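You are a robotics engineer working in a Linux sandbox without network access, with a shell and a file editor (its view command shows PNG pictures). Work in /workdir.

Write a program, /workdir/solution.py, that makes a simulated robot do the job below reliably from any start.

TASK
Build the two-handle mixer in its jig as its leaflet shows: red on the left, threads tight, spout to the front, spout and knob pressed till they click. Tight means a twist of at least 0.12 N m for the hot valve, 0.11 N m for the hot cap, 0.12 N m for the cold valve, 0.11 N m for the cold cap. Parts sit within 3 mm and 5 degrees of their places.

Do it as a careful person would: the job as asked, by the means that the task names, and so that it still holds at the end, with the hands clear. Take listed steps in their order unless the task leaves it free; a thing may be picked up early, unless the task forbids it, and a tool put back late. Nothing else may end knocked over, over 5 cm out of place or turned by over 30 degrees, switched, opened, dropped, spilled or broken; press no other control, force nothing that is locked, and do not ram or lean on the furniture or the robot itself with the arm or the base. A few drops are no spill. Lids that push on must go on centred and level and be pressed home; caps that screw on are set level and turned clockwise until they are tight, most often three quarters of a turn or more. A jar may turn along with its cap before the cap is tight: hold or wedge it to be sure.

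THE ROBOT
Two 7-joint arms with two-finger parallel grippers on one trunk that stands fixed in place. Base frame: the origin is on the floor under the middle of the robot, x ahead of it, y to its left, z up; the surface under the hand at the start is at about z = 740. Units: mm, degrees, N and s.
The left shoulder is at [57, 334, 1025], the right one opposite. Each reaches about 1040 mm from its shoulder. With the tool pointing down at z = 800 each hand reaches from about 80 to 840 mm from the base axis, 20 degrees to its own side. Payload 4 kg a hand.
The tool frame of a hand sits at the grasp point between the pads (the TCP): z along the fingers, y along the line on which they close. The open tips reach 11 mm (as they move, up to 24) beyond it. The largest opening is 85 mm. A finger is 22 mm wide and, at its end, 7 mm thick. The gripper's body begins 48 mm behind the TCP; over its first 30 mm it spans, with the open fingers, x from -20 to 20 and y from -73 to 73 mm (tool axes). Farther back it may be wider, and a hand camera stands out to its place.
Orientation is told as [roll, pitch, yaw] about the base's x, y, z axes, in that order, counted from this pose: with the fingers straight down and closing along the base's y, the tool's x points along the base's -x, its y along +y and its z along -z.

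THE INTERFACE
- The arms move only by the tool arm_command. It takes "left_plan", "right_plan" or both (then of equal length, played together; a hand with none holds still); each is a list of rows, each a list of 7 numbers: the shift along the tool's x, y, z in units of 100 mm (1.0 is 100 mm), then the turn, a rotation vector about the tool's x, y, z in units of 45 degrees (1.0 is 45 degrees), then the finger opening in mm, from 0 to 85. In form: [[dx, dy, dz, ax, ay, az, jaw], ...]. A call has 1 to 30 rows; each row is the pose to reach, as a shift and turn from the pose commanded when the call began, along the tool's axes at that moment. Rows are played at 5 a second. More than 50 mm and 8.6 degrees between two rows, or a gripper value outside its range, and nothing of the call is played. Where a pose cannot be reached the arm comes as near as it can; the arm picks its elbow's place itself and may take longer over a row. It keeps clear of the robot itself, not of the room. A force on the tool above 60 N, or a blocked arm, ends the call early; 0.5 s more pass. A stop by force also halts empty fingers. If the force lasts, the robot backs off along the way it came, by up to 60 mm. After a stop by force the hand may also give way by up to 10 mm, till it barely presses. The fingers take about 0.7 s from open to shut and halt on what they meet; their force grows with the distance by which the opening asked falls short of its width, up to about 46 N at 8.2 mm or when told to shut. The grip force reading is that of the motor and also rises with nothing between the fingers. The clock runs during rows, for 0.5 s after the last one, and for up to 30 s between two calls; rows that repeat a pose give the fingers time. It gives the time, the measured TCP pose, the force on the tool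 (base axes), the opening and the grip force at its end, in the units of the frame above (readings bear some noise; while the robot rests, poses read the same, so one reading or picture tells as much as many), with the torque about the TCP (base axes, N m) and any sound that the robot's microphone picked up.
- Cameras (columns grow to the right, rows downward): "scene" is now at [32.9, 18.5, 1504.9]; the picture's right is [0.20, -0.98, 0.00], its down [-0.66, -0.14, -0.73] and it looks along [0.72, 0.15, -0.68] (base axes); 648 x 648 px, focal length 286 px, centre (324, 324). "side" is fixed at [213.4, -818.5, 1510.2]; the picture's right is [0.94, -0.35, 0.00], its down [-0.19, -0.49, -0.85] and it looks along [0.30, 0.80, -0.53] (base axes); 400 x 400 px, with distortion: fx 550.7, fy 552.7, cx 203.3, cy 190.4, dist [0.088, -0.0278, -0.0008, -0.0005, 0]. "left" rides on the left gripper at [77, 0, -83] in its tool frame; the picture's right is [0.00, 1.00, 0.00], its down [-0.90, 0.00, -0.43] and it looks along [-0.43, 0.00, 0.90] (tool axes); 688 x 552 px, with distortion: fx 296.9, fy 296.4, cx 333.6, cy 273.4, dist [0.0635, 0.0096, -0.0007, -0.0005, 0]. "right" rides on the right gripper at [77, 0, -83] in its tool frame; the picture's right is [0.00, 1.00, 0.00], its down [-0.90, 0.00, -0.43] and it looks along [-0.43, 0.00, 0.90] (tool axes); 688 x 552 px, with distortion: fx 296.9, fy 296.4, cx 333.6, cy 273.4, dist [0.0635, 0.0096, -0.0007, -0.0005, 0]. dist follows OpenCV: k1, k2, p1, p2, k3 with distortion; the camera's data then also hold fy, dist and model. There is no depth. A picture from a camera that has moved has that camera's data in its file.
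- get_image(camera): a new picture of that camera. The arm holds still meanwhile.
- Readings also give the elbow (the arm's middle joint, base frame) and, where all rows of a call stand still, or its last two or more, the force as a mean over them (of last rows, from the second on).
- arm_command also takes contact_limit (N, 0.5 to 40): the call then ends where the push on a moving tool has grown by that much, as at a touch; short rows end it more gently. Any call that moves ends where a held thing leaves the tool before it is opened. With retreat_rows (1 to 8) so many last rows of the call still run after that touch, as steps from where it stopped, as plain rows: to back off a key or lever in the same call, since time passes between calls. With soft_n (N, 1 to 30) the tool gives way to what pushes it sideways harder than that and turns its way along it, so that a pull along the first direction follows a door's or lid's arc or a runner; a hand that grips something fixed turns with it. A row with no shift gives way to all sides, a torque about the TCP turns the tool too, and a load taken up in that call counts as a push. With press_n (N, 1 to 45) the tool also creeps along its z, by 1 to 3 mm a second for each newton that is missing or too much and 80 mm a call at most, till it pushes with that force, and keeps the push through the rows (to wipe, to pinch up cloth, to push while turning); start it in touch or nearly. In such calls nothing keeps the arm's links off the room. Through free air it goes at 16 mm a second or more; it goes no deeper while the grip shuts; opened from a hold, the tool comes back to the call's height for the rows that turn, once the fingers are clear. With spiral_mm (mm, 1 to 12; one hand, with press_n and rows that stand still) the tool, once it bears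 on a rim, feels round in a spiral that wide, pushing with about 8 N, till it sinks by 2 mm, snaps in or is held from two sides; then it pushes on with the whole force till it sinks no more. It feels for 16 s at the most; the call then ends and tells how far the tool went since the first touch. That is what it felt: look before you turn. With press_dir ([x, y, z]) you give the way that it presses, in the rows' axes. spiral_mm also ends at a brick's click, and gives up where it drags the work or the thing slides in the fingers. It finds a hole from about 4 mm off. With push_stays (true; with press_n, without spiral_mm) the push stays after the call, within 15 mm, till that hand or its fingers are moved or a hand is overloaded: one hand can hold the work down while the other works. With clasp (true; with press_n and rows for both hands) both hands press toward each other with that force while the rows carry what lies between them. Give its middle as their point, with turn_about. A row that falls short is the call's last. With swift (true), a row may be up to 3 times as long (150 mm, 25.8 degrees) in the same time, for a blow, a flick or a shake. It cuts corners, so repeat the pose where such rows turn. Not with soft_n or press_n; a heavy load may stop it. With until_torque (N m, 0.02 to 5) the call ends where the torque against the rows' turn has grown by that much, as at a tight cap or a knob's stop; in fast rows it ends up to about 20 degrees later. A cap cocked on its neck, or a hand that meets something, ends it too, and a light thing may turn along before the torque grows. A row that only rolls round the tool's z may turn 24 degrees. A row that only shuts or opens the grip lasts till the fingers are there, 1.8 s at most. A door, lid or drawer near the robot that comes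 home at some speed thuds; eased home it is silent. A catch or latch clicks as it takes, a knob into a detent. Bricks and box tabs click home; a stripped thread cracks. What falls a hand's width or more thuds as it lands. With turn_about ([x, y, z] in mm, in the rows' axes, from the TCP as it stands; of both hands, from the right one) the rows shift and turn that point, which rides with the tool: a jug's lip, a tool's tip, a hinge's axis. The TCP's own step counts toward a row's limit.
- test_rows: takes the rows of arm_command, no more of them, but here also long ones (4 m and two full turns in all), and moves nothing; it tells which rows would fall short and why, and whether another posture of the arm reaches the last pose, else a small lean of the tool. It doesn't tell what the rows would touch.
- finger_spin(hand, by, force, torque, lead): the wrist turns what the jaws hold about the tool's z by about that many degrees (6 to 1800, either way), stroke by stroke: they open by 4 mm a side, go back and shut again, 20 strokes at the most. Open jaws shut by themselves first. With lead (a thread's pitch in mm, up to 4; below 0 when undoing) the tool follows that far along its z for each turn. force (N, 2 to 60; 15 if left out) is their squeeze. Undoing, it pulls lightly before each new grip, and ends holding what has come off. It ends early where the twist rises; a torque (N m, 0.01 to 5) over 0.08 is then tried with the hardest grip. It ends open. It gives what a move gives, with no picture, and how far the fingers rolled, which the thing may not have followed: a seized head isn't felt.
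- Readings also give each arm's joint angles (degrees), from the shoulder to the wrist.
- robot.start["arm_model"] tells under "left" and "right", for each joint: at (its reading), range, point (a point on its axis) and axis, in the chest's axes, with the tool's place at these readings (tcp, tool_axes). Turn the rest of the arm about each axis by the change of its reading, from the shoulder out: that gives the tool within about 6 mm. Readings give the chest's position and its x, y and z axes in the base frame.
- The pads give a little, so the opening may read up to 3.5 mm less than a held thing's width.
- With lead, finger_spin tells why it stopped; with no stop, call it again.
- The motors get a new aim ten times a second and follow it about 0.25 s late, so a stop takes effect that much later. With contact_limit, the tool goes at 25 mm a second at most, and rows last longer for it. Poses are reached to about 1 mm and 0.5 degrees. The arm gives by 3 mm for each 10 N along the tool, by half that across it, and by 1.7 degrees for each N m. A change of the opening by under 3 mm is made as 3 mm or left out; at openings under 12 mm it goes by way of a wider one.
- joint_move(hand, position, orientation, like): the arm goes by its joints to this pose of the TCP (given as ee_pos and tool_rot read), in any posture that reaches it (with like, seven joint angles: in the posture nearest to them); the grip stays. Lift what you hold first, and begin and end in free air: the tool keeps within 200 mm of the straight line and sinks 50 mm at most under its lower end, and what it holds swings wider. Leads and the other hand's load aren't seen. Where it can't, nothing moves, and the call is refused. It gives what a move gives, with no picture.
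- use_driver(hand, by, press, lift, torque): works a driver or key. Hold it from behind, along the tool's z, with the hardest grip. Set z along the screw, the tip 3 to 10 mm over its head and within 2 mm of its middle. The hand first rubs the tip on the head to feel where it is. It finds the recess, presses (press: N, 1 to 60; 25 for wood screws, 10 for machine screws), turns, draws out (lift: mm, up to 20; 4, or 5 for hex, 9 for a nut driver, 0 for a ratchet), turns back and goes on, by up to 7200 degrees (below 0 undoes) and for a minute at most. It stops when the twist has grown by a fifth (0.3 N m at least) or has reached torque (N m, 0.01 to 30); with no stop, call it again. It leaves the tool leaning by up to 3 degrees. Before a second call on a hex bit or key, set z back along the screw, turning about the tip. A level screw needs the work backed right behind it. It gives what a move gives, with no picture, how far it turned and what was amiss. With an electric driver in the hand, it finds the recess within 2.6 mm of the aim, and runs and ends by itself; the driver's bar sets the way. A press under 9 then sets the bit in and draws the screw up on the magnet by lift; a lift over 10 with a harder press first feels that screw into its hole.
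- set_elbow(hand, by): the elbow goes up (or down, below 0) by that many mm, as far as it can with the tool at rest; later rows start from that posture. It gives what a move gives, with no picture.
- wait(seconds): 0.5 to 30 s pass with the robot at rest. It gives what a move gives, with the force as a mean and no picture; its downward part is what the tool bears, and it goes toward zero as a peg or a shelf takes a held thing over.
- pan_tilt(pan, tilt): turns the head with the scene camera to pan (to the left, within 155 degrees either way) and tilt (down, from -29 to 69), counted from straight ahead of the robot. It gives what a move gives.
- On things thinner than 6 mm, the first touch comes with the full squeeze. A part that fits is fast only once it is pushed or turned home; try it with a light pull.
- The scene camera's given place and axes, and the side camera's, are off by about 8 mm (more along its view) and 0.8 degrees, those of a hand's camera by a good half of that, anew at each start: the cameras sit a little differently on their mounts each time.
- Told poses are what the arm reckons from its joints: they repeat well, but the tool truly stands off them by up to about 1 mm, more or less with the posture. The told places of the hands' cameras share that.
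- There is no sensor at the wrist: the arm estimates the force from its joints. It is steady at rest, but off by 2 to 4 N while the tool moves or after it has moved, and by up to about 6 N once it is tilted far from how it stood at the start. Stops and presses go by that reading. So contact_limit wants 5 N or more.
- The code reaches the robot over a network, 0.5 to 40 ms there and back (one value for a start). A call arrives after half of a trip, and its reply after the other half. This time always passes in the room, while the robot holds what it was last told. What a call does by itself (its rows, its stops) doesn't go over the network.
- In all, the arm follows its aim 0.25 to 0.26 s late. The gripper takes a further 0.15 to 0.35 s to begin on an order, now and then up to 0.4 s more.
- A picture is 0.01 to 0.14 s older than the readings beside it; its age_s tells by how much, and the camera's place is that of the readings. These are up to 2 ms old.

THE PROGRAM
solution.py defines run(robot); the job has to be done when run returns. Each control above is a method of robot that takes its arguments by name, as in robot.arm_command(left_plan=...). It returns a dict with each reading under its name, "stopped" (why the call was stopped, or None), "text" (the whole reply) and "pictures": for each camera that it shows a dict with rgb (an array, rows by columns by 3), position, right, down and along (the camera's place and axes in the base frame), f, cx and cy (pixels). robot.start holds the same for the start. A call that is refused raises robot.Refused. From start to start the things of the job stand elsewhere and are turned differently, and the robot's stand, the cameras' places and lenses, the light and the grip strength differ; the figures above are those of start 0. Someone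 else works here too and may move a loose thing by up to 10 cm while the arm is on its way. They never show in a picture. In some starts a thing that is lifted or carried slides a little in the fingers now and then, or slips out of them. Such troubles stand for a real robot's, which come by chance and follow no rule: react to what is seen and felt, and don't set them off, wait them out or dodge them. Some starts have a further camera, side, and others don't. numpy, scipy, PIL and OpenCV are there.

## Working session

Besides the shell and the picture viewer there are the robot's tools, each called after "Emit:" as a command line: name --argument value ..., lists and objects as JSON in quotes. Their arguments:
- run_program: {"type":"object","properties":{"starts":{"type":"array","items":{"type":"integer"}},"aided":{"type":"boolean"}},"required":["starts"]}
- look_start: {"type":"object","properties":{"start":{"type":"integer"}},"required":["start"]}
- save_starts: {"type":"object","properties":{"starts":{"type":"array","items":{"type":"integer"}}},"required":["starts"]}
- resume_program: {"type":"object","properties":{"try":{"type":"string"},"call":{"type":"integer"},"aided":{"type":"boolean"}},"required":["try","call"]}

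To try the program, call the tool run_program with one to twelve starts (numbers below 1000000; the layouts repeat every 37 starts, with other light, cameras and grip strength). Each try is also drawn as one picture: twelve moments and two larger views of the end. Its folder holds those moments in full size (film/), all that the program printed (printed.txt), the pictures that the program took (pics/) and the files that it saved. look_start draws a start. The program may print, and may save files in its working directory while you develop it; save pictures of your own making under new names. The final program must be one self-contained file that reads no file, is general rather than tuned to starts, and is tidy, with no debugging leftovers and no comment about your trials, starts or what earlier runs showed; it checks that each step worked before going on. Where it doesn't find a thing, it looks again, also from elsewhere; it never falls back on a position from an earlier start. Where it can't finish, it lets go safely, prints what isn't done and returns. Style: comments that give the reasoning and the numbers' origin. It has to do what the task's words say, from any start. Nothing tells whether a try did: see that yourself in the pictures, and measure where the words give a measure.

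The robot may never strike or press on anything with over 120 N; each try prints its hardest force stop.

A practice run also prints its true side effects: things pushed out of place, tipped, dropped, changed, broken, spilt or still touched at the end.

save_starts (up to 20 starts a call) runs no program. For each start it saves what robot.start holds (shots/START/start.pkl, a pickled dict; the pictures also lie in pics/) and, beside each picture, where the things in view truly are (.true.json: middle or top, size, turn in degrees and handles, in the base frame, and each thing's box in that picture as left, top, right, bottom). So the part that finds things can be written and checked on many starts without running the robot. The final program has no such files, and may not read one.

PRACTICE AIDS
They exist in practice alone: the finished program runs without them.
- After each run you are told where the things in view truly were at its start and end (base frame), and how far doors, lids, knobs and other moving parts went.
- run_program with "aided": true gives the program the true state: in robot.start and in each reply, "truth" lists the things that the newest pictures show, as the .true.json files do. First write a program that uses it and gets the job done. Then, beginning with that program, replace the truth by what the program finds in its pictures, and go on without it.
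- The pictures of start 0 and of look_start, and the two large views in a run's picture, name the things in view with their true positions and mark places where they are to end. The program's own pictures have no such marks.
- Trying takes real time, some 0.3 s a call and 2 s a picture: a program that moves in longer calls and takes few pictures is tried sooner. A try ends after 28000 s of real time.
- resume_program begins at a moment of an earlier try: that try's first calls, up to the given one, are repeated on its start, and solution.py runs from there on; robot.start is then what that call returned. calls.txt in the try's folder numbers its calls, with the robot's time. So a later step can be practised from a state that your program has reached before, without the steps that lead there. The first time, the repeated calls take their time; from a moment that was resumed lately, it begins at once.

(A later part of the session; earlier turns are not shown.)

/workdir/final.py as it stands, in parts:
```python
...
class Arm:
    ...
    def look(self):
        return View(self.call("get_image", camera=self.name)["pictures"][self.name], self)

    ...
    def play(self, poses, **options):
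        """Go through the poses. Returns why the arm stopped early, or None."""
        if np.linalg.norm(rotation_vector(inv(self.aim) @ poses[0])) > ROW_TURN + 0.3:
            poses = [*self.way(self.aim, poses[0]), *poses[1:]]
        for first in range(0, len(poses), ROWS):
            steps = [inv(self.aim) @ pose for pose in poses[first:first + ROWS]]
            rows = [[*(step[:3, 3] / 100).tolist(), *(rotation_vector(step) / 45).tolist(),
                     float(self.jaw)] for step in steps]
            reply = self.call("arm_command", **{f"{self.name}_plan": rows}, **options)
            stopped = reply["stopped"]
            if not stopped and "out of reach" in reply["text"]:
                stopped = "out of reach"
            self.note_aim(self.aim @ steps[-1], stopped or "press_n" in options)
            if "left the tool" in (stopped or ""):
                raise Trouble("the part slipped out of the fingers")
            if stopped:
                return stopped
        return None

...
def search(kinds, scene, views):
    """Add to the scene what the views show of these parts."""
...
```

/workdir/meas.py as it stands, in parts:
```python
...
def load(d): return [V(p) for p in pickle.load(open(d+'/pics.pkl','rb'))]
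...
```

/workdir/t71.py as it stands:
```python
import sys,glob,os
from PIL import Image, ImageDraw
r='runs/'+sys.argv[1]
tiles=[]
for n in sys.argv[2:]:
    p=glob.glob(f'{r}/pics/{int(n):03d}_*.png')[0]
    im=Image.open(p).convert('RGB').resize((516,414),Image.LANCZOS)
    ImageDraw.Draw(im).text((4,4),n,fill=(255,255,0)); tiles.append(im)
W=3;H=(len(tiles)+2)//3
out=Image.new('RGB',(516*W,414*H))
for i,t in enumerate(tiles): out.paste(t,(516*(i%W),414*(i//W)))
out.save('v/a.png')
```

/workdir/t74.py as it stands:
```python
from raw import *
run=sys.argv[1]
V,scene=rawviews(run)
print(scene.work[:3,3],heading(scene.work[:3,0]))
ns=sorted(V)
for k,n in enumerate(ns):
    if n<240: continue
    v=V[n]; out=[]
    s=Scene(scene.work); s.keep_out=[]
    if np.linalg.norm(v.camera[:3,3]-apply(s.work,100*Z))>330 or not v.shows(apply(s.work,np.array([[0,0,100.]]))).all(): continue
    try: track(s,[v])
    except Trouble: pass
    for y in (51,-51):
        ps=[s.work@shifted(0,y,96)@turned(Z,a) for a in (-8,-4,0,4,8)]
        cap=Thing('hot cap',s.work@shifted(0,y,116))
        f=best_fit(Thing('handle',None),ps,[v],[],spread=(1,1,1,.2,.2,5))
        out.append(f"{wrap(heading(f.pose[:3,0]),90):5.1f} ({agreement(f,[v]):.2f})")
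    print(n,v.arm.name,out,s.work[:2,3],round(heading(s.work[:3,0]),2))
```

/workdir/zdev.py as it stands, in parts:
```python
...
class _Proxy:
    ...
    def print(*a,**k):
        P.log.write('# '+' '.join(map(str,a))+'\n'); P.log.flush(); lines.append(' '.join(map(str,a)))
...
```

View /workdir/v/a.png

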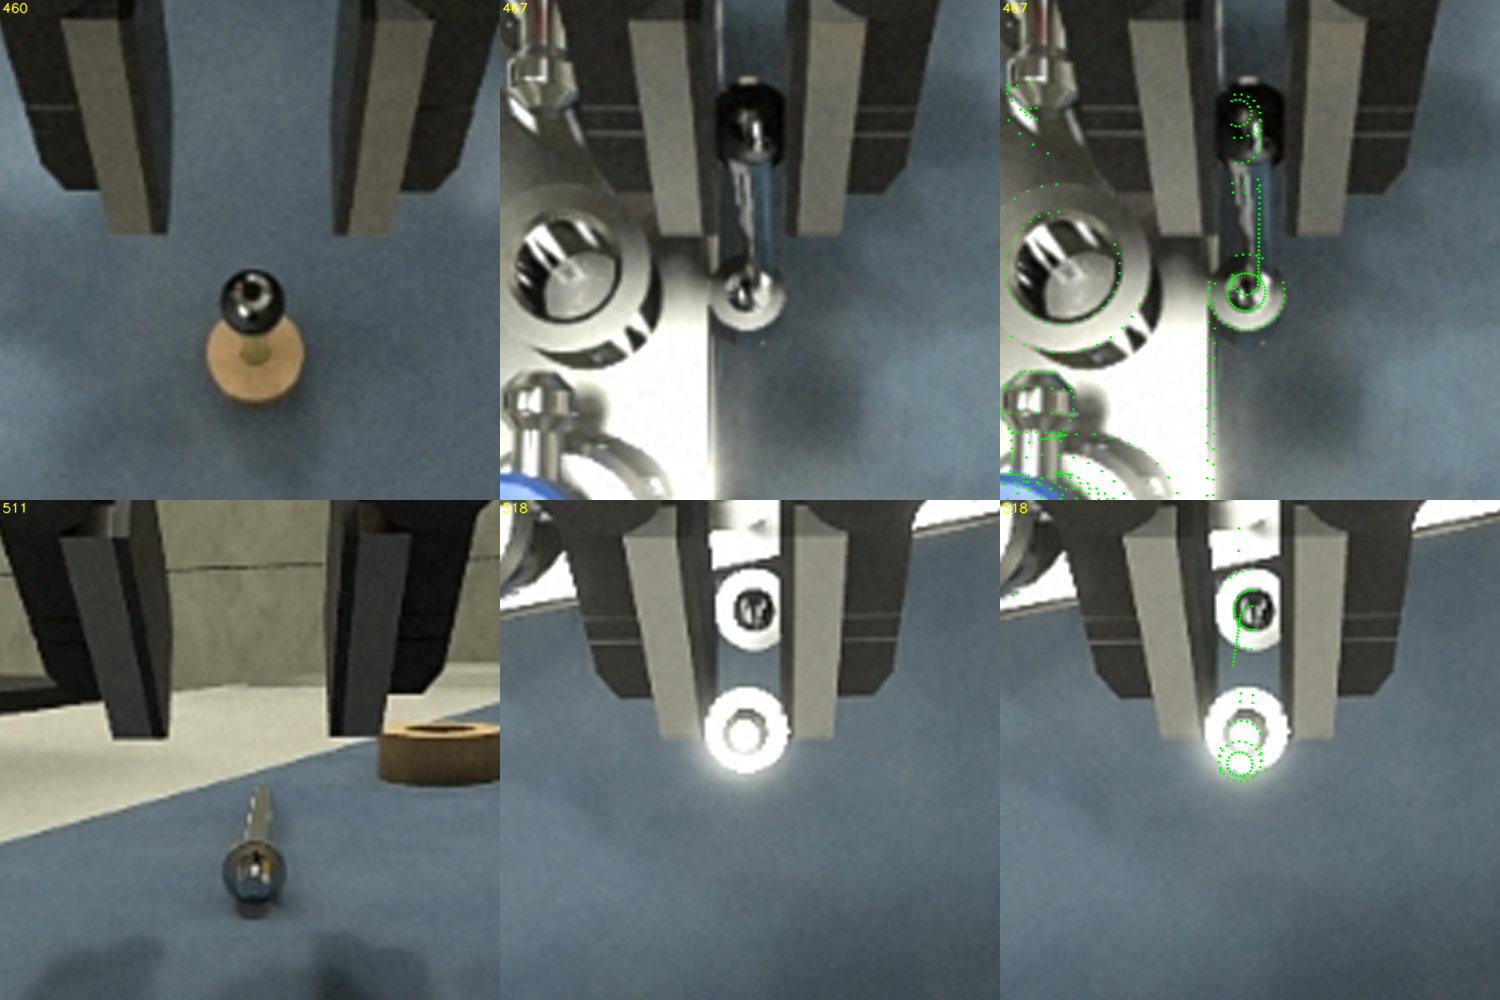

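```bash
cd /workdir && cat > t86.py <<'EOF'
import glob,re,json
for f in sorted(glob.glob('runs/0[34][0-9]_start*/log.txt')):
    if int(f.split('/')[1][:3])<34: continue
    L=open(f).read().split('\n'); out=[]
    for i,l in enumerate(L):
        if l.startswith('# plan rod True'):
            s=l.split('lean')[1]; miss=''
            for k in range(i+1,min(i+60,len(L))):
                if L[k].startswith('# MISS'): miss='M'
                if L[k].startswith('#   lower'):
                    hov=[x for x in L[i:k] if ' get_i' in x][-1]; last=[x for x in L[i:k] if not x.startswith('#')][-1]
                    z=lambda x: float(re.search(r'\[[-\d.]+,[-\d.]+,([-\d.]+)\]',x).group(1))
                    F=re.search(r'F\[[^\]]*,([-\d.]+)\]',last).group(1)
                    nxt=next((x for x in L[k:k+40] if x.startswith(('# measure','# rod:'))),'')
                    out.append(f"L{s} {miss} d{z(hov)-z(last)+float(L[k].split()[2]):.0f} s{L[k].split()[2]} F{F} {'ok' if nxt.startswith('# measure') and float(nxt.split()[4])>.2 else nxt[2:24]}"); break
                if L[k].startswith('# rod:'): break
    if out: print(f.split('/')[1].replace('_start',':'),' | '.join(out))
EOF
python t86.py; grep -n "^TOUCH\|^ROD_PROFILE" -A1 src/*.py; grep -n "def socket" -A8 src/a_base.py
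```

```text
src/a_base.py:274:ROD_PROFILE = [(0, 0), (2.5, 0), (2.5, 81), (5, 81), (5, 85), (2.5, 85), (2.5, 94), (1.5, 95),
src/a_base.py-275-               (0, 95)]
--
src/c_arm.py:13:TOUCH = 8.0  # N: twice the error of the force reading on a moving tool
src/c_arm.py-14-
252:    def socket(x, y, outer, mouth, bore, top, material, sides):
253-        return lathe([(0, 38), (outer, 38, sides), (outer, top, material), (mouth, top, VAGUE),
254-                      (bore, top - mouth + bore), (bore, 40), (0, 40)], VAGUE, shifted(x, y))
255-
256-    sheets = {
257-        "hot port": socket(0, PORT_Y, 14.5, 10.6, 9.5, PORT_TOP, BRASS, BRASS),
258-        "cold port": socket(0, -PORT_Y, 14.5, 10.6, 9.5, PORT_TOP, BRASS, BRASS),
259-        "hot holder": tube(*HOT_HOLDER, 17, 9.5, 0, 13, WOOD),
260-        "cold holder": tube(*COLD_HOLDER, 17, 9.5, 0, 13, WOOD),Traceback (most recent call last):
  File "/workdir/t86.py", line 15, in <module>
    out.append(f"L{s} {miss} d{z(hov)-z(last)+float(L[k].split()[2]):.0f} s{L[k].split()[2]} F{F} {'ok' if nxt.startswith('# measure') and float(nxt.split()[4])>.2 else nxt[2:24]}"); break
                               ~^^^^^
  File "/workdir/t86.py", line 12, in <lambda>
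    z=lambda x: float(re.search(r'\[[-\d.]+,[-\d.]+,([-\d.]+)\]',x).group(1))
                      ^^^^^^^^^^^^^^^^^^^^^^^^^^^^^^^^^^^^^^^^^^^^^^^^^^^
AttributeError: 'NoneType' object has no attribute 'group'
```

```bash
cd /workdir && python t74.py 048_start3006 2>&1 | cut -c1-90 | head -70; ls runs/048_start3006/pics | grep png | tr '\n' ' ' | sed 's/_left.png/L/g;s/_right.png/R/g'
```

```text
0.6557663785066756
0.5902418631170802
[648.61   0.86 750.  ] 0.2035529672700796
247 right [' -3.9 (0.10)', '-10.8 (0.13)'] [650.08   0.64] 0.23
261 left ['  0.9 (0.12)', ' -1.5 (0.09)'] [650.43   0.58] 0.07
272 left [' -0.5 (0.50)', '  3.9 (0.12)'] [650.25   0.49] 0.13
274 left [' -0.0 (0.46)', '  6.8 (0.12)'] [650.82  -0.03] 0.12
288 right [' 10.2 (0.16)', '  7.8 (0.16)'] [648.74   1.68] 0.21
298 right [' -0.0 (0.55)', ' -3.0 (0.55)'] [648.22   0.11] 0.22
300 right ['  0.1 (0.59)', ' -3.0 (0.51)'] [649.32   0.73] 0.26
305 right ['  0.1 (0.54)', ' -2.6 (0.56)'] [649.05   1.95] 0.21
307 right ['  0.0 (0.62)', ' -2.8 (0.57)'] [649.8    0.31] 0.22
309 right ['  0.4 (0.57)', ' -2.9 (0.56)'] [648.69   0.3 ] 0.21
315 right ['  0.0 (0.61)', '  6.0 (0.17)'] [648.87   0.15] 0.2
325 right ['  0.2 (0.52)', '  3.7 (0.51)'] [649.07   2.05] 0.21
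328 right [' -0.2 (0.63)', '  3.0 (0.59)'] [650.05   0.64] 0.23
341 left [' -0.3 (0.47)', '  2.8 (0.18)'] [650.75  -0.04] 0.14
350 left [' -0.2 (0.40)', '  2.5 (0.37)'] [650.8   -0.03] 0.14
352 left ['  0.1 (0.36)', '  1.5 (0.13)'] [650.8   -0.41] 0.13
398 right ['  1.5 (0.31)', '  3.2 (0.32)'] [648.57   1.45] 0.21
407 right ['  8.4 (0.20)', '  3.8 (0.40)'] [648.71   1.71] 0.2
409 right ['  0.2 (0.40)', '  2.9 (0.39)'] [650.83   1.29] 0.23
455 right [' -0.0 (0.41)', '  2.9 (0.18)'] [649.49  -0.37] 0.24
463 left ['  0.5 (0.41)', '  2.9 (0.30)'] [650.61   0.09] 0.13
465 left [' -0.4 (0.32)', '  2.8 (0.33)'] [650.77   0.23] 0.1
482 right [' -0.1 (0.39)', '  6.4 (0.24)'] [650.31  -0.11] 0.21
484 right [' -0.3 (0.38)', '  5.6 (0.14)'] [650.22  -0.46] 0.21
492 right [' -0.5 (0.42)', '  6.7 (0.21)'] [649.89  -0.35] 0.2
512 left [' -0.3 (0.32)', '  3.0 (0.37)'] [650.9    0.38] 0.11
514 left [' -1.2 (0.31)', '  2.8 (0.36)'] [650.97   0.2 ] 0.12
527 left [' -0.6 (0.30)', '  2.3 (0.23)'] [650.76   0.06] 0.12
535 left [' -1.3 (0.31)', '  2.8 (0.27)'] [650.88   0.13] 0.12
540 left ['  1.3 (0.36)', '  1.1 (0.35)'] [650.69   0.67] 0.17
579 left ['  2.1 (0.13)', '  5.0 (0.17)'] [646.49   2.34] 0.23
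581 left ['  8.2 (0.14)', ' -4.7 (0.18)'] [647.49   2.38] 0.22
594 left [' -0.8 (0.31)', '  3.1 (0.33)'] [646.13   1.38] 0.25
596 left [' -0.5 (0.38)', '  2.2 (0.29)'] [646.48   1.58] 0.28
619 left [' -2.4 (0.25)', '  3.5 (0.33)'] [646.43   1.19] 0.26
621 left [' -0.5 (0.39)', '  5.5 (0.26)'] [646.55   1.29] 0.27
623 left ['  2.9 (0.13)', '  3.6 (0.32)'] [647.21   1.51] 0.29
625 left ['  0.7 (0.32)', '  3.5 (0.30)'] [646.22   1.6 ] 0.31
627 left ['  0.0 (0.33)', '  2.9 (0.24)'] [645.73   1.36] 0.27
629 left [' -0.5 (0.39)', '  5.9 (0.26)'] [649.2    1.67] 0.19
000L 000R 000_scene.png 000_side.png 006_scene.png 009L 011L 014L 016L 019L 023L 026L 029L 032L 035L 038L 042R 044R 047R 049R 052R 056R 059R 062R 064R 068L 071L 073L 084L 094L 102L 143R 146R 148R 154R 164R 167R 202L 204L 206L 213L 223L 226R 229R 231R 237R 247R 251L 253L 255L 261L 272L 274L 277R 279R 282R 288R 298R 300R 305R 307R 309R 315R 325R 328R 331L 333L 335L 341L 350L 352L 387R 389R 391R 398R 407R 409R 444R 446R 448R 455R 463L 465L 468R 470R 474R 482R 484R 492R 512L 514L 517L 519L 521L 527L 535L 538L 540L 542L 557L 559L 561L 565L 567L 570L 579L 581L 594L 596L 619L 621L 623L 625L 627L 629L 
```

```bash
cd /workdir && python t71.py 048_start3006 557 559 561 565 567 570 579 581 594; grep -n "" runs/048_start3006/calls.txt | sed -n '495,552p' | cut -d: -f2 | sed 's/arm_command/a/;s/get_image/IMG/' | tr '\n' ';'; grep -m3 " get_i" runs/043_start200/log.txt | cut -c1-200; grep -A16 "^# plan rod True" runs/043_start200/log.txt | cut -c1-170
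```

```text
495 1094.5 s a;496 1097.4 s a;497 1099.4 s a;498 1100.8 s a;499 1102.0 s a;500 1103.2 s a;501 1104.5 s a;502 1105.7 s a;503 1108.3 s a;504 1112.1 s a;505 1112.1 s IMG;506 1117.9 s a;507 1117.9 s IMG;508 1120.6 s a;509 1120.7 s IMG;510 1149.8 s a;511 1151.1 s a;512 1151.1 s IMG;513 1156.4 s a;514 1156.4 s IMG;515 1160.5 s a;516 1161.4 s a;517 1161.4 s IMG;518 1162.2 s a;519 1163.7 s a;520 1165.2 s a;521 1166.6 s a;522 1168.1 s a;523 1169.2 s a;524 1170.1 s a;525 1173.6 s a;526 1173.6 s IMG;527 1175.8 s a;528 1175.8 s IMG;529 1176.8 s a;530 1178.7 s a;531 1179.8 s a;532 1186.1 s a;533 1186.8 s a;534 1187.5 s a;535 1188.9 s a;536 1190.1 s a;537 1191.4 s a;538 1192.5 s a;539 1193.6 s a;540 1199.6 s a;541 1199.7 s IMG;542 1204.2 s a;543 1204.2 s IMG;544 1210.1 s a;545 1210.9 s a;546 1212.3 s a;547 1213.6 s a;548 1215.5 s a;549 1217.2 s a;550 1218.9 s a;551 1220.7 s a;552 1222.4 s a;4 get_image 'taken'
6 get_image 'taken'
8 get_image 'taken'
# plan rod True right 2.1 [ 828.9 -100.6  797.5] 0 lean 30 30
429 t925.5 w1793 R arm_c14  [810.0,-121.3,882.2] [0.1,29.8,-132.0] F[2.0,0.0,2.7] T-0.03 g19.7 q[-2,61,-29,50,9,48,36] e[425,-350,1233] 
430 get_image 'taken'
#   before 0.83 [0.2 0.  0. ]
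431 t926.3 w1795 R arm_c1  [816.5,-115.4,867.8] [-0.2,30.3,-132.1] F[3.6,1.8,2.7] T-0.04 g19.7 q[-2,63,-29,49,9,48,36] e[432,-346,1220] 
432 t928.4 w1798 R arm_c3 {'contact_limit': 8.0} [823.0,-107.4,848.0] [-0.2,30.2,-132.2] F[1.4,-0.3,1.8] T0.0 g19.7 q[0,65,-29,47,9,47,36] e[441,-339,1204] 
433 t929.5 w1801 R arm_c1  [823.1,-107.5,848.1] [-0.2,30.2,-132.2] F[1.4,-0.3,1.8] T-0.01 g9.9 q[0,65,-29,47,9,47,36] e[441,-339,1204] 
434 t930.7 w1803 R arm_c3  [823.0,-107.2,883.0] [-0.3,30.2,-132.1] F[2.1,0.4,0.3] T-0.06 g9.9 q[0,63,-29,44,9,51,36] e[434,-336,1218] 
435 t932.6 w1805 R arm_c7  [694.1,-137.4,883.5] [-0.1,30.1,-132.2] F[1.2,0.1,2.2] T-0.12 g9.9 q[-9,46,-31,83,7,30,34] e[358,-385,1317] 
436 t936.5 w1812 R arm_c15  [731.1,41.9,920.6] [0.3,30.1,-110.0] F[2.1,0.6,1.9] T0.19 g9.9 q[9,60,-34,46,9,57,44] e[420,-278,1237] 
437 get_image 'taken'
438 t937.4 w1815 R arm_c1  [730.9,40.5,918.9] [0.2,30.1,-110.0] F[2.8,1.1,1.7] T0.13 g9.9 q[9,60,-34,46,9,57,45] e[420,-279,1237] 
# MISS [ 1.7 -4.2]
439 t938.1 w1816 R arm_c1  [732.7,36.4,919.0] [0.2,30.1,-110.0] F[2.9,1.0,2.4] T0.15 g9.9 q[9,60,-34,46,9,57,45] e[421,-282,1236] 
440 t939.7 w1820 R arm_c4 {'contact_limit': 8.0} [733.1,37.5,911.4] [0.4,30.1,-109.9] F[1.5,1.0,3.3] T-0.08 g9.9 q[9,61,-34,46,9,56,45] e[422,-281,1234] ['stopped in row 
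441 t940.8 w1825 R arm_c3 {'contact_limit': 8.0} [733.2,37.2,911.3] [-0.1,29.9,-110.2] F[2.0,0.8,2.8] T-0.05 g9.9 q[9,61,-34,45,9,57,45] e[423,-280,1232] ['stopped in row
#   lower 23.7
--
# plan rod True left 9.4 [660.9 287.9 753.9] 88 lean 28 60
479 t1050.2 w2007 L arm_c7  [659.8,229.6,812.9] [0.2,28.3,-90.6] F[1.8,2.7,0.6] T0.54 g20.0 q[40,66,47,58,-15,73,-98] e[361,86,1190] 
480 get_image 'taken'
#   before 0.75 [-0.9 -0.4 -0. ]
481 t1051.2 w2009 L arm_c1  [658.7,237.3,797.9] [0.0,28.3,-90.5] F[1.8,0.8,0.1] T0.5 g20.0 q[40,67,46,59,-15,71,-98] e[364,87,1184] 
482 t1052.7 w2011 L arm_c3 {'contact_limit': 8.0} [659.7,248.7,778.0] [0.0,28.4,-90.5] F[0.5,0.7,0.5] T0.52 g20.0 q[39,68,46,60,-16,68,-98] e[370,89,1175] 
483 t1054.1 w2015 L arm_c1  [659.8,248.7,778.3] [0.0,28.3,-90.5] F[1.7,1.0,0.7] T0.42 g0.0 q[39,68,46,60,-16,68,-98] e[370,89,1175] ['stopped in row 1 (left hand): the he
# rod: the part slipped out of the fingers
484 t1055.2 w2018 L arm_c1  [659.8,248.7,778.2] [0.0,28.3,-90.5] F[1.5,1.1,0.7] T0.42 g13.9 q[39,68,46,60,-16,68,-98] e[370,89,1175] 
485 t1056.5 w2019 L arm_c4  [659.6,229.5,814.3] [0.1,28.3,-90.5] F[0.9,2.2,-0.7] T0.33 g13.9 q[40,66,46,58,-15,74,-98] e[361,87,1190] 
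486 t1061.2 w2024 L arm_c20  [604.7,230.4,922.2] [-25.2,-2.2,130.9] F[1.2,2.1,-1.5] T0.2 g85.3 q[32,33,14,91,21,48,16] e[260,212,1375] 
487 get_image 'taken'
488 t1066.0 w2030 L arm_c21  [660.7,288.0,940.2] [-0.2,-0.1,-94.3] F[-3.0,3.6,-0.4] T0.19 g85.3 q[18,47,34,59,-24,80,-75] e[357,238,1308] 
489 get_image 'taken'
490 t1068.8 w2034 L arm_c11  [590.1,387.1,895.4] [-4.3,-39.7,-47.9] F[0.8,3.2,0.4] T-0.44 g85.3 q[-12,38,24,100,-66,64,-57] e[316,391,1353] 
491 get_image 'taken'
492 t1095.7 w2088 L arm_c30  [689.3,295.4,853.2] [-1.0,4.5,111.5] F[-0.7,1.7,-0.4] T0.05 g85.3 q[3,51,4,63,-7,64,71] e[388,319,1288] 
--
# plan rod True left 10.8 [660.6 289.1 753.9] 88 lean 28 60
519 t1172.4 w2223 L arm_c4  [657.9,231.2,813.7] [0.3,28.3,-92.6] F[-0.6,1.4,1.1] T0.32 g20.3 q[45,70,61,60,-29,74,-88] e[346,54,1163] 
520 get_image 'taken'
#   before 0.53 [-0.1 -0.4 -0. ]
521 t1173.2 w2225 L arm_c1  [658.3,239.2,798.1] [0.1,28.2,-92.6] F[0.6,1.5,0.3] T0.42 g20.3 q[45,72,62,62,-30,72,-87] e[351,54,1153] 
522 t1174.6 w2226 L arm_c3 {'contact_limit': 8.0} [658.8,250.3,778.5] [0.1,28.3,-92.5] F[1.5,2.0,0.6] T0.67 g20.3 q[44,73,61,63,-31,70,-87] e[355,55,1144] 
523 t1175.8 w2229 L arm_c1  [658.8,250.0,778.2] [0.1,28.3,-92.6] F[1.1,2.4,0.6] T0.68 g9.9 q[44,73,61,63,-31,70,-87] e[355,55,1144] 
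524 t1176.9 w2232 L arm_c3  [658.7,250.1,813.7] [0.1,28.3,-92.5] F[-0.6,1.8,-2.6] T0.31 g9.9 q[44,70,62,62,-29,73,-86] e[350,59,1165] 
525 t1180.0 w2238 L arm_c30  [669.3,213.0,953.6] [-14.7,28.1,-135.3] F[-1.1,3.2,0.6] T0.16 g0.0 q[47,58,59,56,-16,79,-54] e[311,73,1243] ['heard: thud','stopped in row 12
# rod: the part slipped out of the fingers
526 t1181.1 w2239 L arm_c1  [669.3,212.9,953.8] [-14.6,28.1,-135.2] F[-0.1,3.0,0.2] T0.2 g13.9 q[47,58,59,56,-16,79,-54] e[311,73,1244] 
527 t1182.4 w2240 L arm_c4  [662.7,193.3,988.2] [-14.6,28.1,-135.3] F[0.7,1.8,-0.4] T0.22 g13.9 q[48,56,59,51,-15,85,-55] e[305,75,1253] 
528 t1187.5 w2245 L arm_c21  [606.8,162.9,921.8] [-16.8,-18.9,81.7] F[0.6,3.0,-1.6] T0.25 g85.3 q[42,36,21,87,14,48,67] e[249,167,1364] 
529 get_image 'taken'
530 t1191.1 w2249 L arm_c15  [669.0,212.7,939.8] [-0.1,-0.3,168.9] F[0.2,2.5,0.6] T0.12 g85.3 q[22,49,29,53,-22,82,12] e[360,214,1296] 
531 get_image 'taken'
532 t1194.7 w2254 L arm_c15  [590.8,228.7,921.7] [25.0,0.0,-101.4] F[-0.8,3.5,-1.1] T-0.17 g85.3 q[44,30,48,108,-48,33,-47] e[218,189,1389] 
--
# plan rod True left 7.1 [680.8 258.9 753.9] 88 lean 38 50
538 t1228.8 w2304 L arm_c30  [643.9,204.5,810.0] [-5.6,-37.1,64.8] F[-1.2,2.2,0.6] T0.12 g20.3 q[45,55,26,84,24,44,70] e[308,91,1266] 
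539 t1229.6 w2305 L arm_c1  [643.7,202.8,809.2] [-0.1,-38.3,56.1] F[0.0,1.3,-0.3] T0.27 g20.3 q[45,55,25,83,26,45,75] e[310,91,1265] 
540 get_image 'taken'
#   before 0.43 [-0.  -0.1  0. ]
541 t1230.4 w2307 L arm_c1  [649.1,210.6,794.3] [-0.1,-38.2,56.1] F[0.1,2.3,1.4] T0.24 g20.3 q[44,56,25,83,26,43,75] e[319,91,1255] 
542 t1231.8 w2308 L arm_c3 {'contact_limit': 8.0} [656.5,224.0,777.4] [-0.1,-38.2,56.2] F[1.7,0.8,2.6] T0.52 g20.3 q[42,58,25,83,27,41,74] e[330,94,1244] 
543 t1232.9 w2311 L arm_c1  [656.7,223.7,777.2] [-0.2,-38.2,56.6] F[1.1,0.3,2.2] T0.45 g9.9 q[42,58,25,83,26,41,74] e[331,93,1243] 
544 t1234.1 w2314 L arm_c3  [656.7,223.6,812.1] [-0.1,-38.2,56.6] F[1.5,2.1,-1.2] T0.51 g9.9 q[42,55,24,83,27,44,76] e[321,105,1266] 
545 t1240.8 w2325 L arm_c29  [719.4,66.3,914.0] [-0.2,50.0,130.2] F[-1.5,0.6,-0.2] T-0.17 g9.9 q[-8,47,-28,90,-58,14,97] e[362,376,1314] 
546 get_image 'taken'
547 t1241.7 w2329 L arm_c1  [719.7,66.8,911.9] [-0.2,49.9,130.1] F[-1.2,0.9,-0.4] T-0.29 g9.9 q[-8,47,-29,90,-58,14,98] e[363,377,1313] 
548 t1243.6 w2333 L arm_c4 {'contact_limit': 8.0} [719.7,66.6,881.5] [-0.2,50.2,130.1] F[-1.6,1.3,3.4] T-0.2 g9.9 q[-11,52,-35,91,-62,9,106] e[383,400,1285] 
#   lower 1.2
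549 t1245.3 w2340 L arm_c1  [719.6,66.8,881.4] [-0.1,50.3,130.2] F[-1.1,1.6,-0.7] T-0.17 g33.6 q[-11,52,-35,91,-62,9,106] e[383,401,1285] 
550 t1246.4 w2343 L arm_c3  [699.9,91.0,903.5] [-0.1,50.3,130.2] F[-0.6,1.0,-0.7] T-0.24 g33.6 q[-15,48,-36,96,-61,10,106] e[359,418,1308] 
551 t1249.2 w2346 L arm_c9  [699.1,30.7,921.6] [-25.0,-2.3,112.2] F[-1.4,1.0,0.4] T0.18 g85.3 q[49,55,39,54,-12,63,44] e[291,71,1263] 
```

View /workdir/v/a.png

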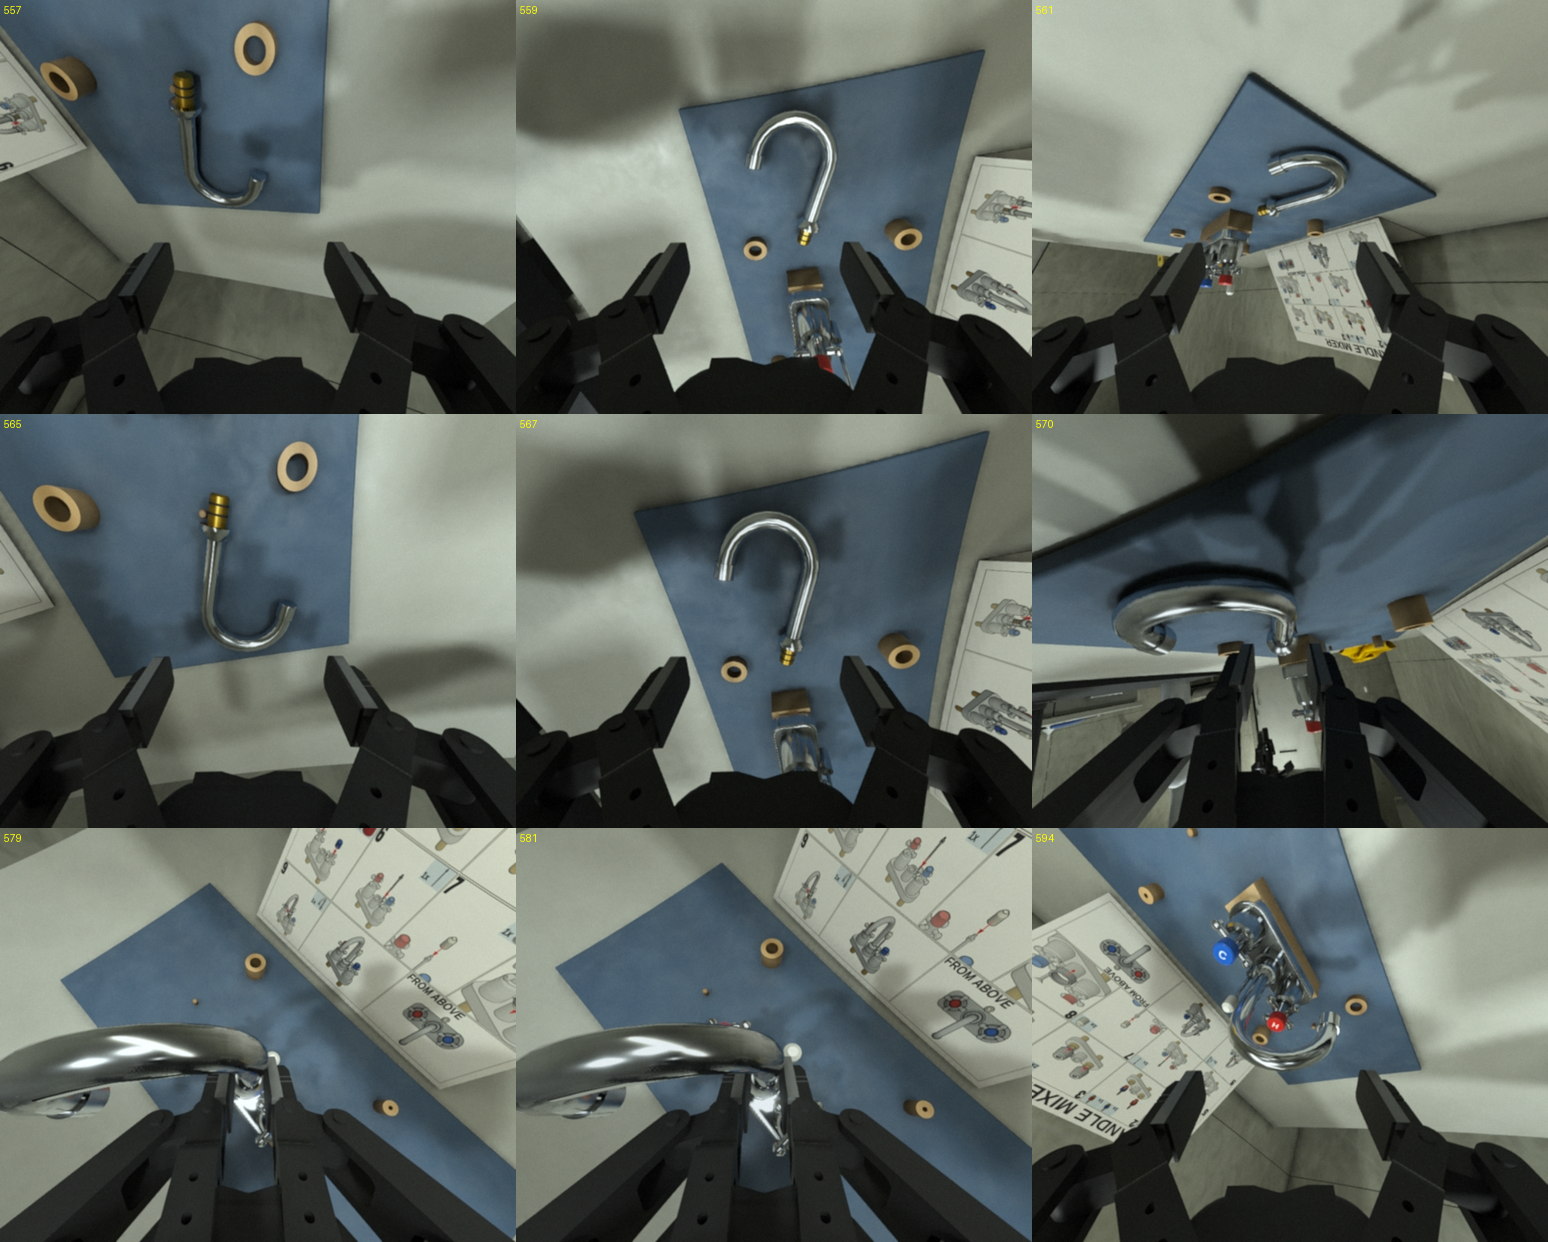

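```bash
cd /workdir && cat > t86.py <<'EOF'
import glob,re,json
for f in sorted(glob.glob('runs/0[34][0-9]_start*/log.txt')):
    if int(f.split('/')[1][:3])<33: continue
    L=open(f).read().split('\n'); out=[]
    for i,l in enumerate(L):
        if l.startswith('# plan rod True'):
            s=l.split('lean')[1].strip().replace(' ','/'); miss=''
            for k in range(i+1,min(i+60,len(L))):
                if L[k].startswith('# MISS'): miss='M'
                if L[k].startswith('#   lower'):
                    g=max(j for j in range(i,k) if 'get_image' in L[j]); hov=L[g-1]; last=[x for x in L[i:k] if not x.startswith('#')][-1]
                    z=lambda x: float(re.search(r'\[[-\d.]+,[-\d.]+,([-\d.]+)\]',x).group(1))
                    nxt=next((x for x in L[k:k+40] if x.startswith(('# measure','# rod:'))),'')
                    out.append(f"{s}{miss} d{z(hov)-z(last)+float(L[k].split()[2]):.0f} s{L[k].split()[2]}{'T' if 'stopped' in last else ''} {'' if nxt.startswith('# measure') and float(nxt.split()[4])>.2 else nxt[2:24]}"); break
                if L[k].startswith('# rod:'): break
    if out: print(f.split('/')[1][1:].replace('_start',':'),'| '.join(out),end=' ;; ')
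EOF
python t86.py
```

```text
33:1 38/50 d32 s23.5T measure rod 0.0 0.11 o ;; 33:13 30/30 d33 s-0.7  ;; 33:14 48/40 d32 s1.6  ;; 33:17 48/40 d34 s1.4  ;; 33:22 48/40 d35 s0.9  ;; 33:7 48/40 d35 s2.0  ;; 33:8 48/40 d33 s24.2T rod: the part slipped | 38/50 d32 s22.1T measure rod 0.0 0.16 o ;; 33:9 16/15 d34 s1.3  ;; 34:10 20/20 d34 s1.2  ;; 34:12 14/15 d34 s0.4  ;; 34:16 11/10 d33 s1.0  ;; 34:18 15/15 d33 s1.7  ;; 34:19 10/10 d33 s0.9  ;; 34:20 19/20 d34 s-2.0  ;; 34:23 16/15 d33 s0.4  ;; 34:24 20/20 d33 s-0.4  ;; 34:4 15/15 d34 s0.8  ;; 35:24 20/20 d33 s-0.4  ;; 36:25 31/30 d34 s1.7  ;; 36:26 10/10 d33 s0.3  ;; 36:27 5/5 d34 s1.9  ;; 36:28 19/20 d35 s-0.1  ;; 36:29 20/20 d34 s-1.7  ;; 36:30 16/15 d33 s0.9  ;; 36:31 10/10 d34 s-0.0  ;; 36:33 20/20 d33 s1.2  ;; 38:15 30/30 d34 s1.2  ;; 38:21 48/40 d34 s1.4  ;; 38:3 15/15 d34 s1.2  ;; 38:34 15/15 d33 s0.7  ;; 38:35 16/15 d34 s0.0  ;; 38:36 15/15 d34 s0.5  ;; 38:6 4/5 d33 s0.1  ;; 38:66 21/20 d33 s1.6  ;; 38:70 15/15 d34 s1.6  ;; 39:21 48/40 d34 s1.4  ;; 40:21 48/40 d34 s1.4  ;; 41:111 21/20 d34 s1.7  ;; 41:113 15/15 d34 s1.5  ;; 41:116 21/20 d34 s25.6T  ;; 41:118 30/30 d34 s2.5  ;; 41:124 30/30 d34 s0.3  ;; 41:125 20/20 d33 s1.6  ;; 41:128 31/30 d35 s2.2  ;; 41:132 15/15 d33 s2.3  ;; 41:143 19/20 d34 s1.1  ;; 43:200 30/30M d33 s23.7T rod: the rod won't go | 38/50 d34 s1.2  ;; 43:205 20/20M d34 s23.2T rod: the rod won't go | 48/40 d33 s-1.0  ;; 43:209 20/20 d34 s-0.5  ;; 43:215 15/15M d34 s23.2T rod: the rod won't go | 48/40 d33 s-0.9  ;; 43:226 15/15M d34 s23.3T rod: the rod won't go | 48/40 d33 s-0.1  ;; 43:232 20/20M d35 s23.5T rod: the rod won't go | 68/20 d34 s0.1  ;; 43:235 30/30 d34 s-0.6  ;; 43:239 30/30 d34 s-0.6  ;; 43:246 20/20 d34 s-0.5  ;; 
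```

```bash
cd /workdir && sed -n 1,58p src/c_arm.py; grep -l state2011 *.py /tmp/*.py 2>/dev/null; python - <<'EOF'
import pickle
s=pickle.load(open('/workdir/v/state2011.pkl','rb')); print([type(x) for x in s]); print(s[2].keys())
EOF
ls -t v/*.py /tmp/*.py | head
```

```text
# ------------------------------------------------------------------------------------------
# The arms.
# ------------------------------------------------------------------------------------------
FINGERS_DOWN = np.diag([-1.0, 1.0, -1.0, 1.0])
ROW_SHIFT, ROW_TURN, ROWS = 40.0, 8.0, 30  # a little inside the stated limits
OPEN = 85.0
FOLDED = 330.0  # from shoulder to wrist; any nearer, elbow and wrist come to their ends
LOWEST_ELBOW = 1030.0  # three rows may lower it by 150 mm, and it meets the table at 810
# The joints at the parking place, with the whole arm in one upright plane.
REST_POSTURE = np.array([-19, 2.5, 0, 115, 0, 62.5, 20])
TOUCH = 8.0  # N: twice the error of the force reading on a moving tool


class Trouble(Exception):
    """A step went otherwise than planned; it may be tried again."""


class Lost(Trouble):
    """A part was sought everywhere in vain."""


def tool_pose(position, camera_side, lean=(0.0, 0.0, 0.0)):
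    """The fingers down and the camera towards a heading, then leant by a rotation vector."""
    return shifted(*position) @ turned(lean) @ turned(Z, camera_side + 180) @ FINGERS_DOWN


def side_and_lean(tool):
    lean = swing(-Z, tool[:3, 2])
    return heading(lean[:3, :3].T @ tool[:3, 0]), rotation_vector(lean)


def backed_off(tool, distance):
    return tool @ shifted(z=-distance)


def raised(pose, height):
    return shifted(z=height) @ pose


class Arm:
    def __init__(self, robot, readings, name):
        self.robot, self.readings, self.name = robot, readings, name
        self.side = 1 if name == "left" else -1
        self.model = model = readings["arm_model"][name]
        shoulder, elbow, wrist = np.array(model["point"])[[1, 3, 5]]
        self.shoulder = shoulder + readings["chest position"]
        self.upper_arm, self.forearm, self.hand = np.linalg.norm(
            [elbow - shoulder, wrist - elbow, model["tcp"] - wrist], axis=1)
        self.stretch = self.upper_arm + self.forearm - 14  # a straight elbow stalls the arm
        self.mount, self.mount_doubt = np.eye(4), 6.0  # the camera's error, till it is known
        self.aim, self.jaw = self.pose, OPEN  # what the arm was told last; rows count from there
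        self.at_work = False  # from a grip till the next move away
        self.parking = tool_pose((340, 430 * self.side, 990), 0)  # out of the other arm's way

    def call(self, control, **arguments):
        try:
t76.py
t79.py
t79b.py
[<class 'numpy.ndarray'>, <class 'dict'>, <class 'dict'>]
dict_keys(['stopped', 'text', 'time_s', 'left_ee_pos', 'left_tool_rot', 'left_ft_force', 'left_torque', 'left_finger_gap', 'left_grip_force', 'left_joint angles', 'left_elbow', 'right_ee_pos', 'right_tool_rot', 'right_ft_force', 'right_torque', 'right_finger_gap', 'right_grip_force', 'right_joint angles', 'right_elbow', 'chest position', 'chest axes', 'head pan, tilt', 'arm_model'])
v/final_046.py
/tmp/p.py
v/final_044.py
/tmp/q.py
```

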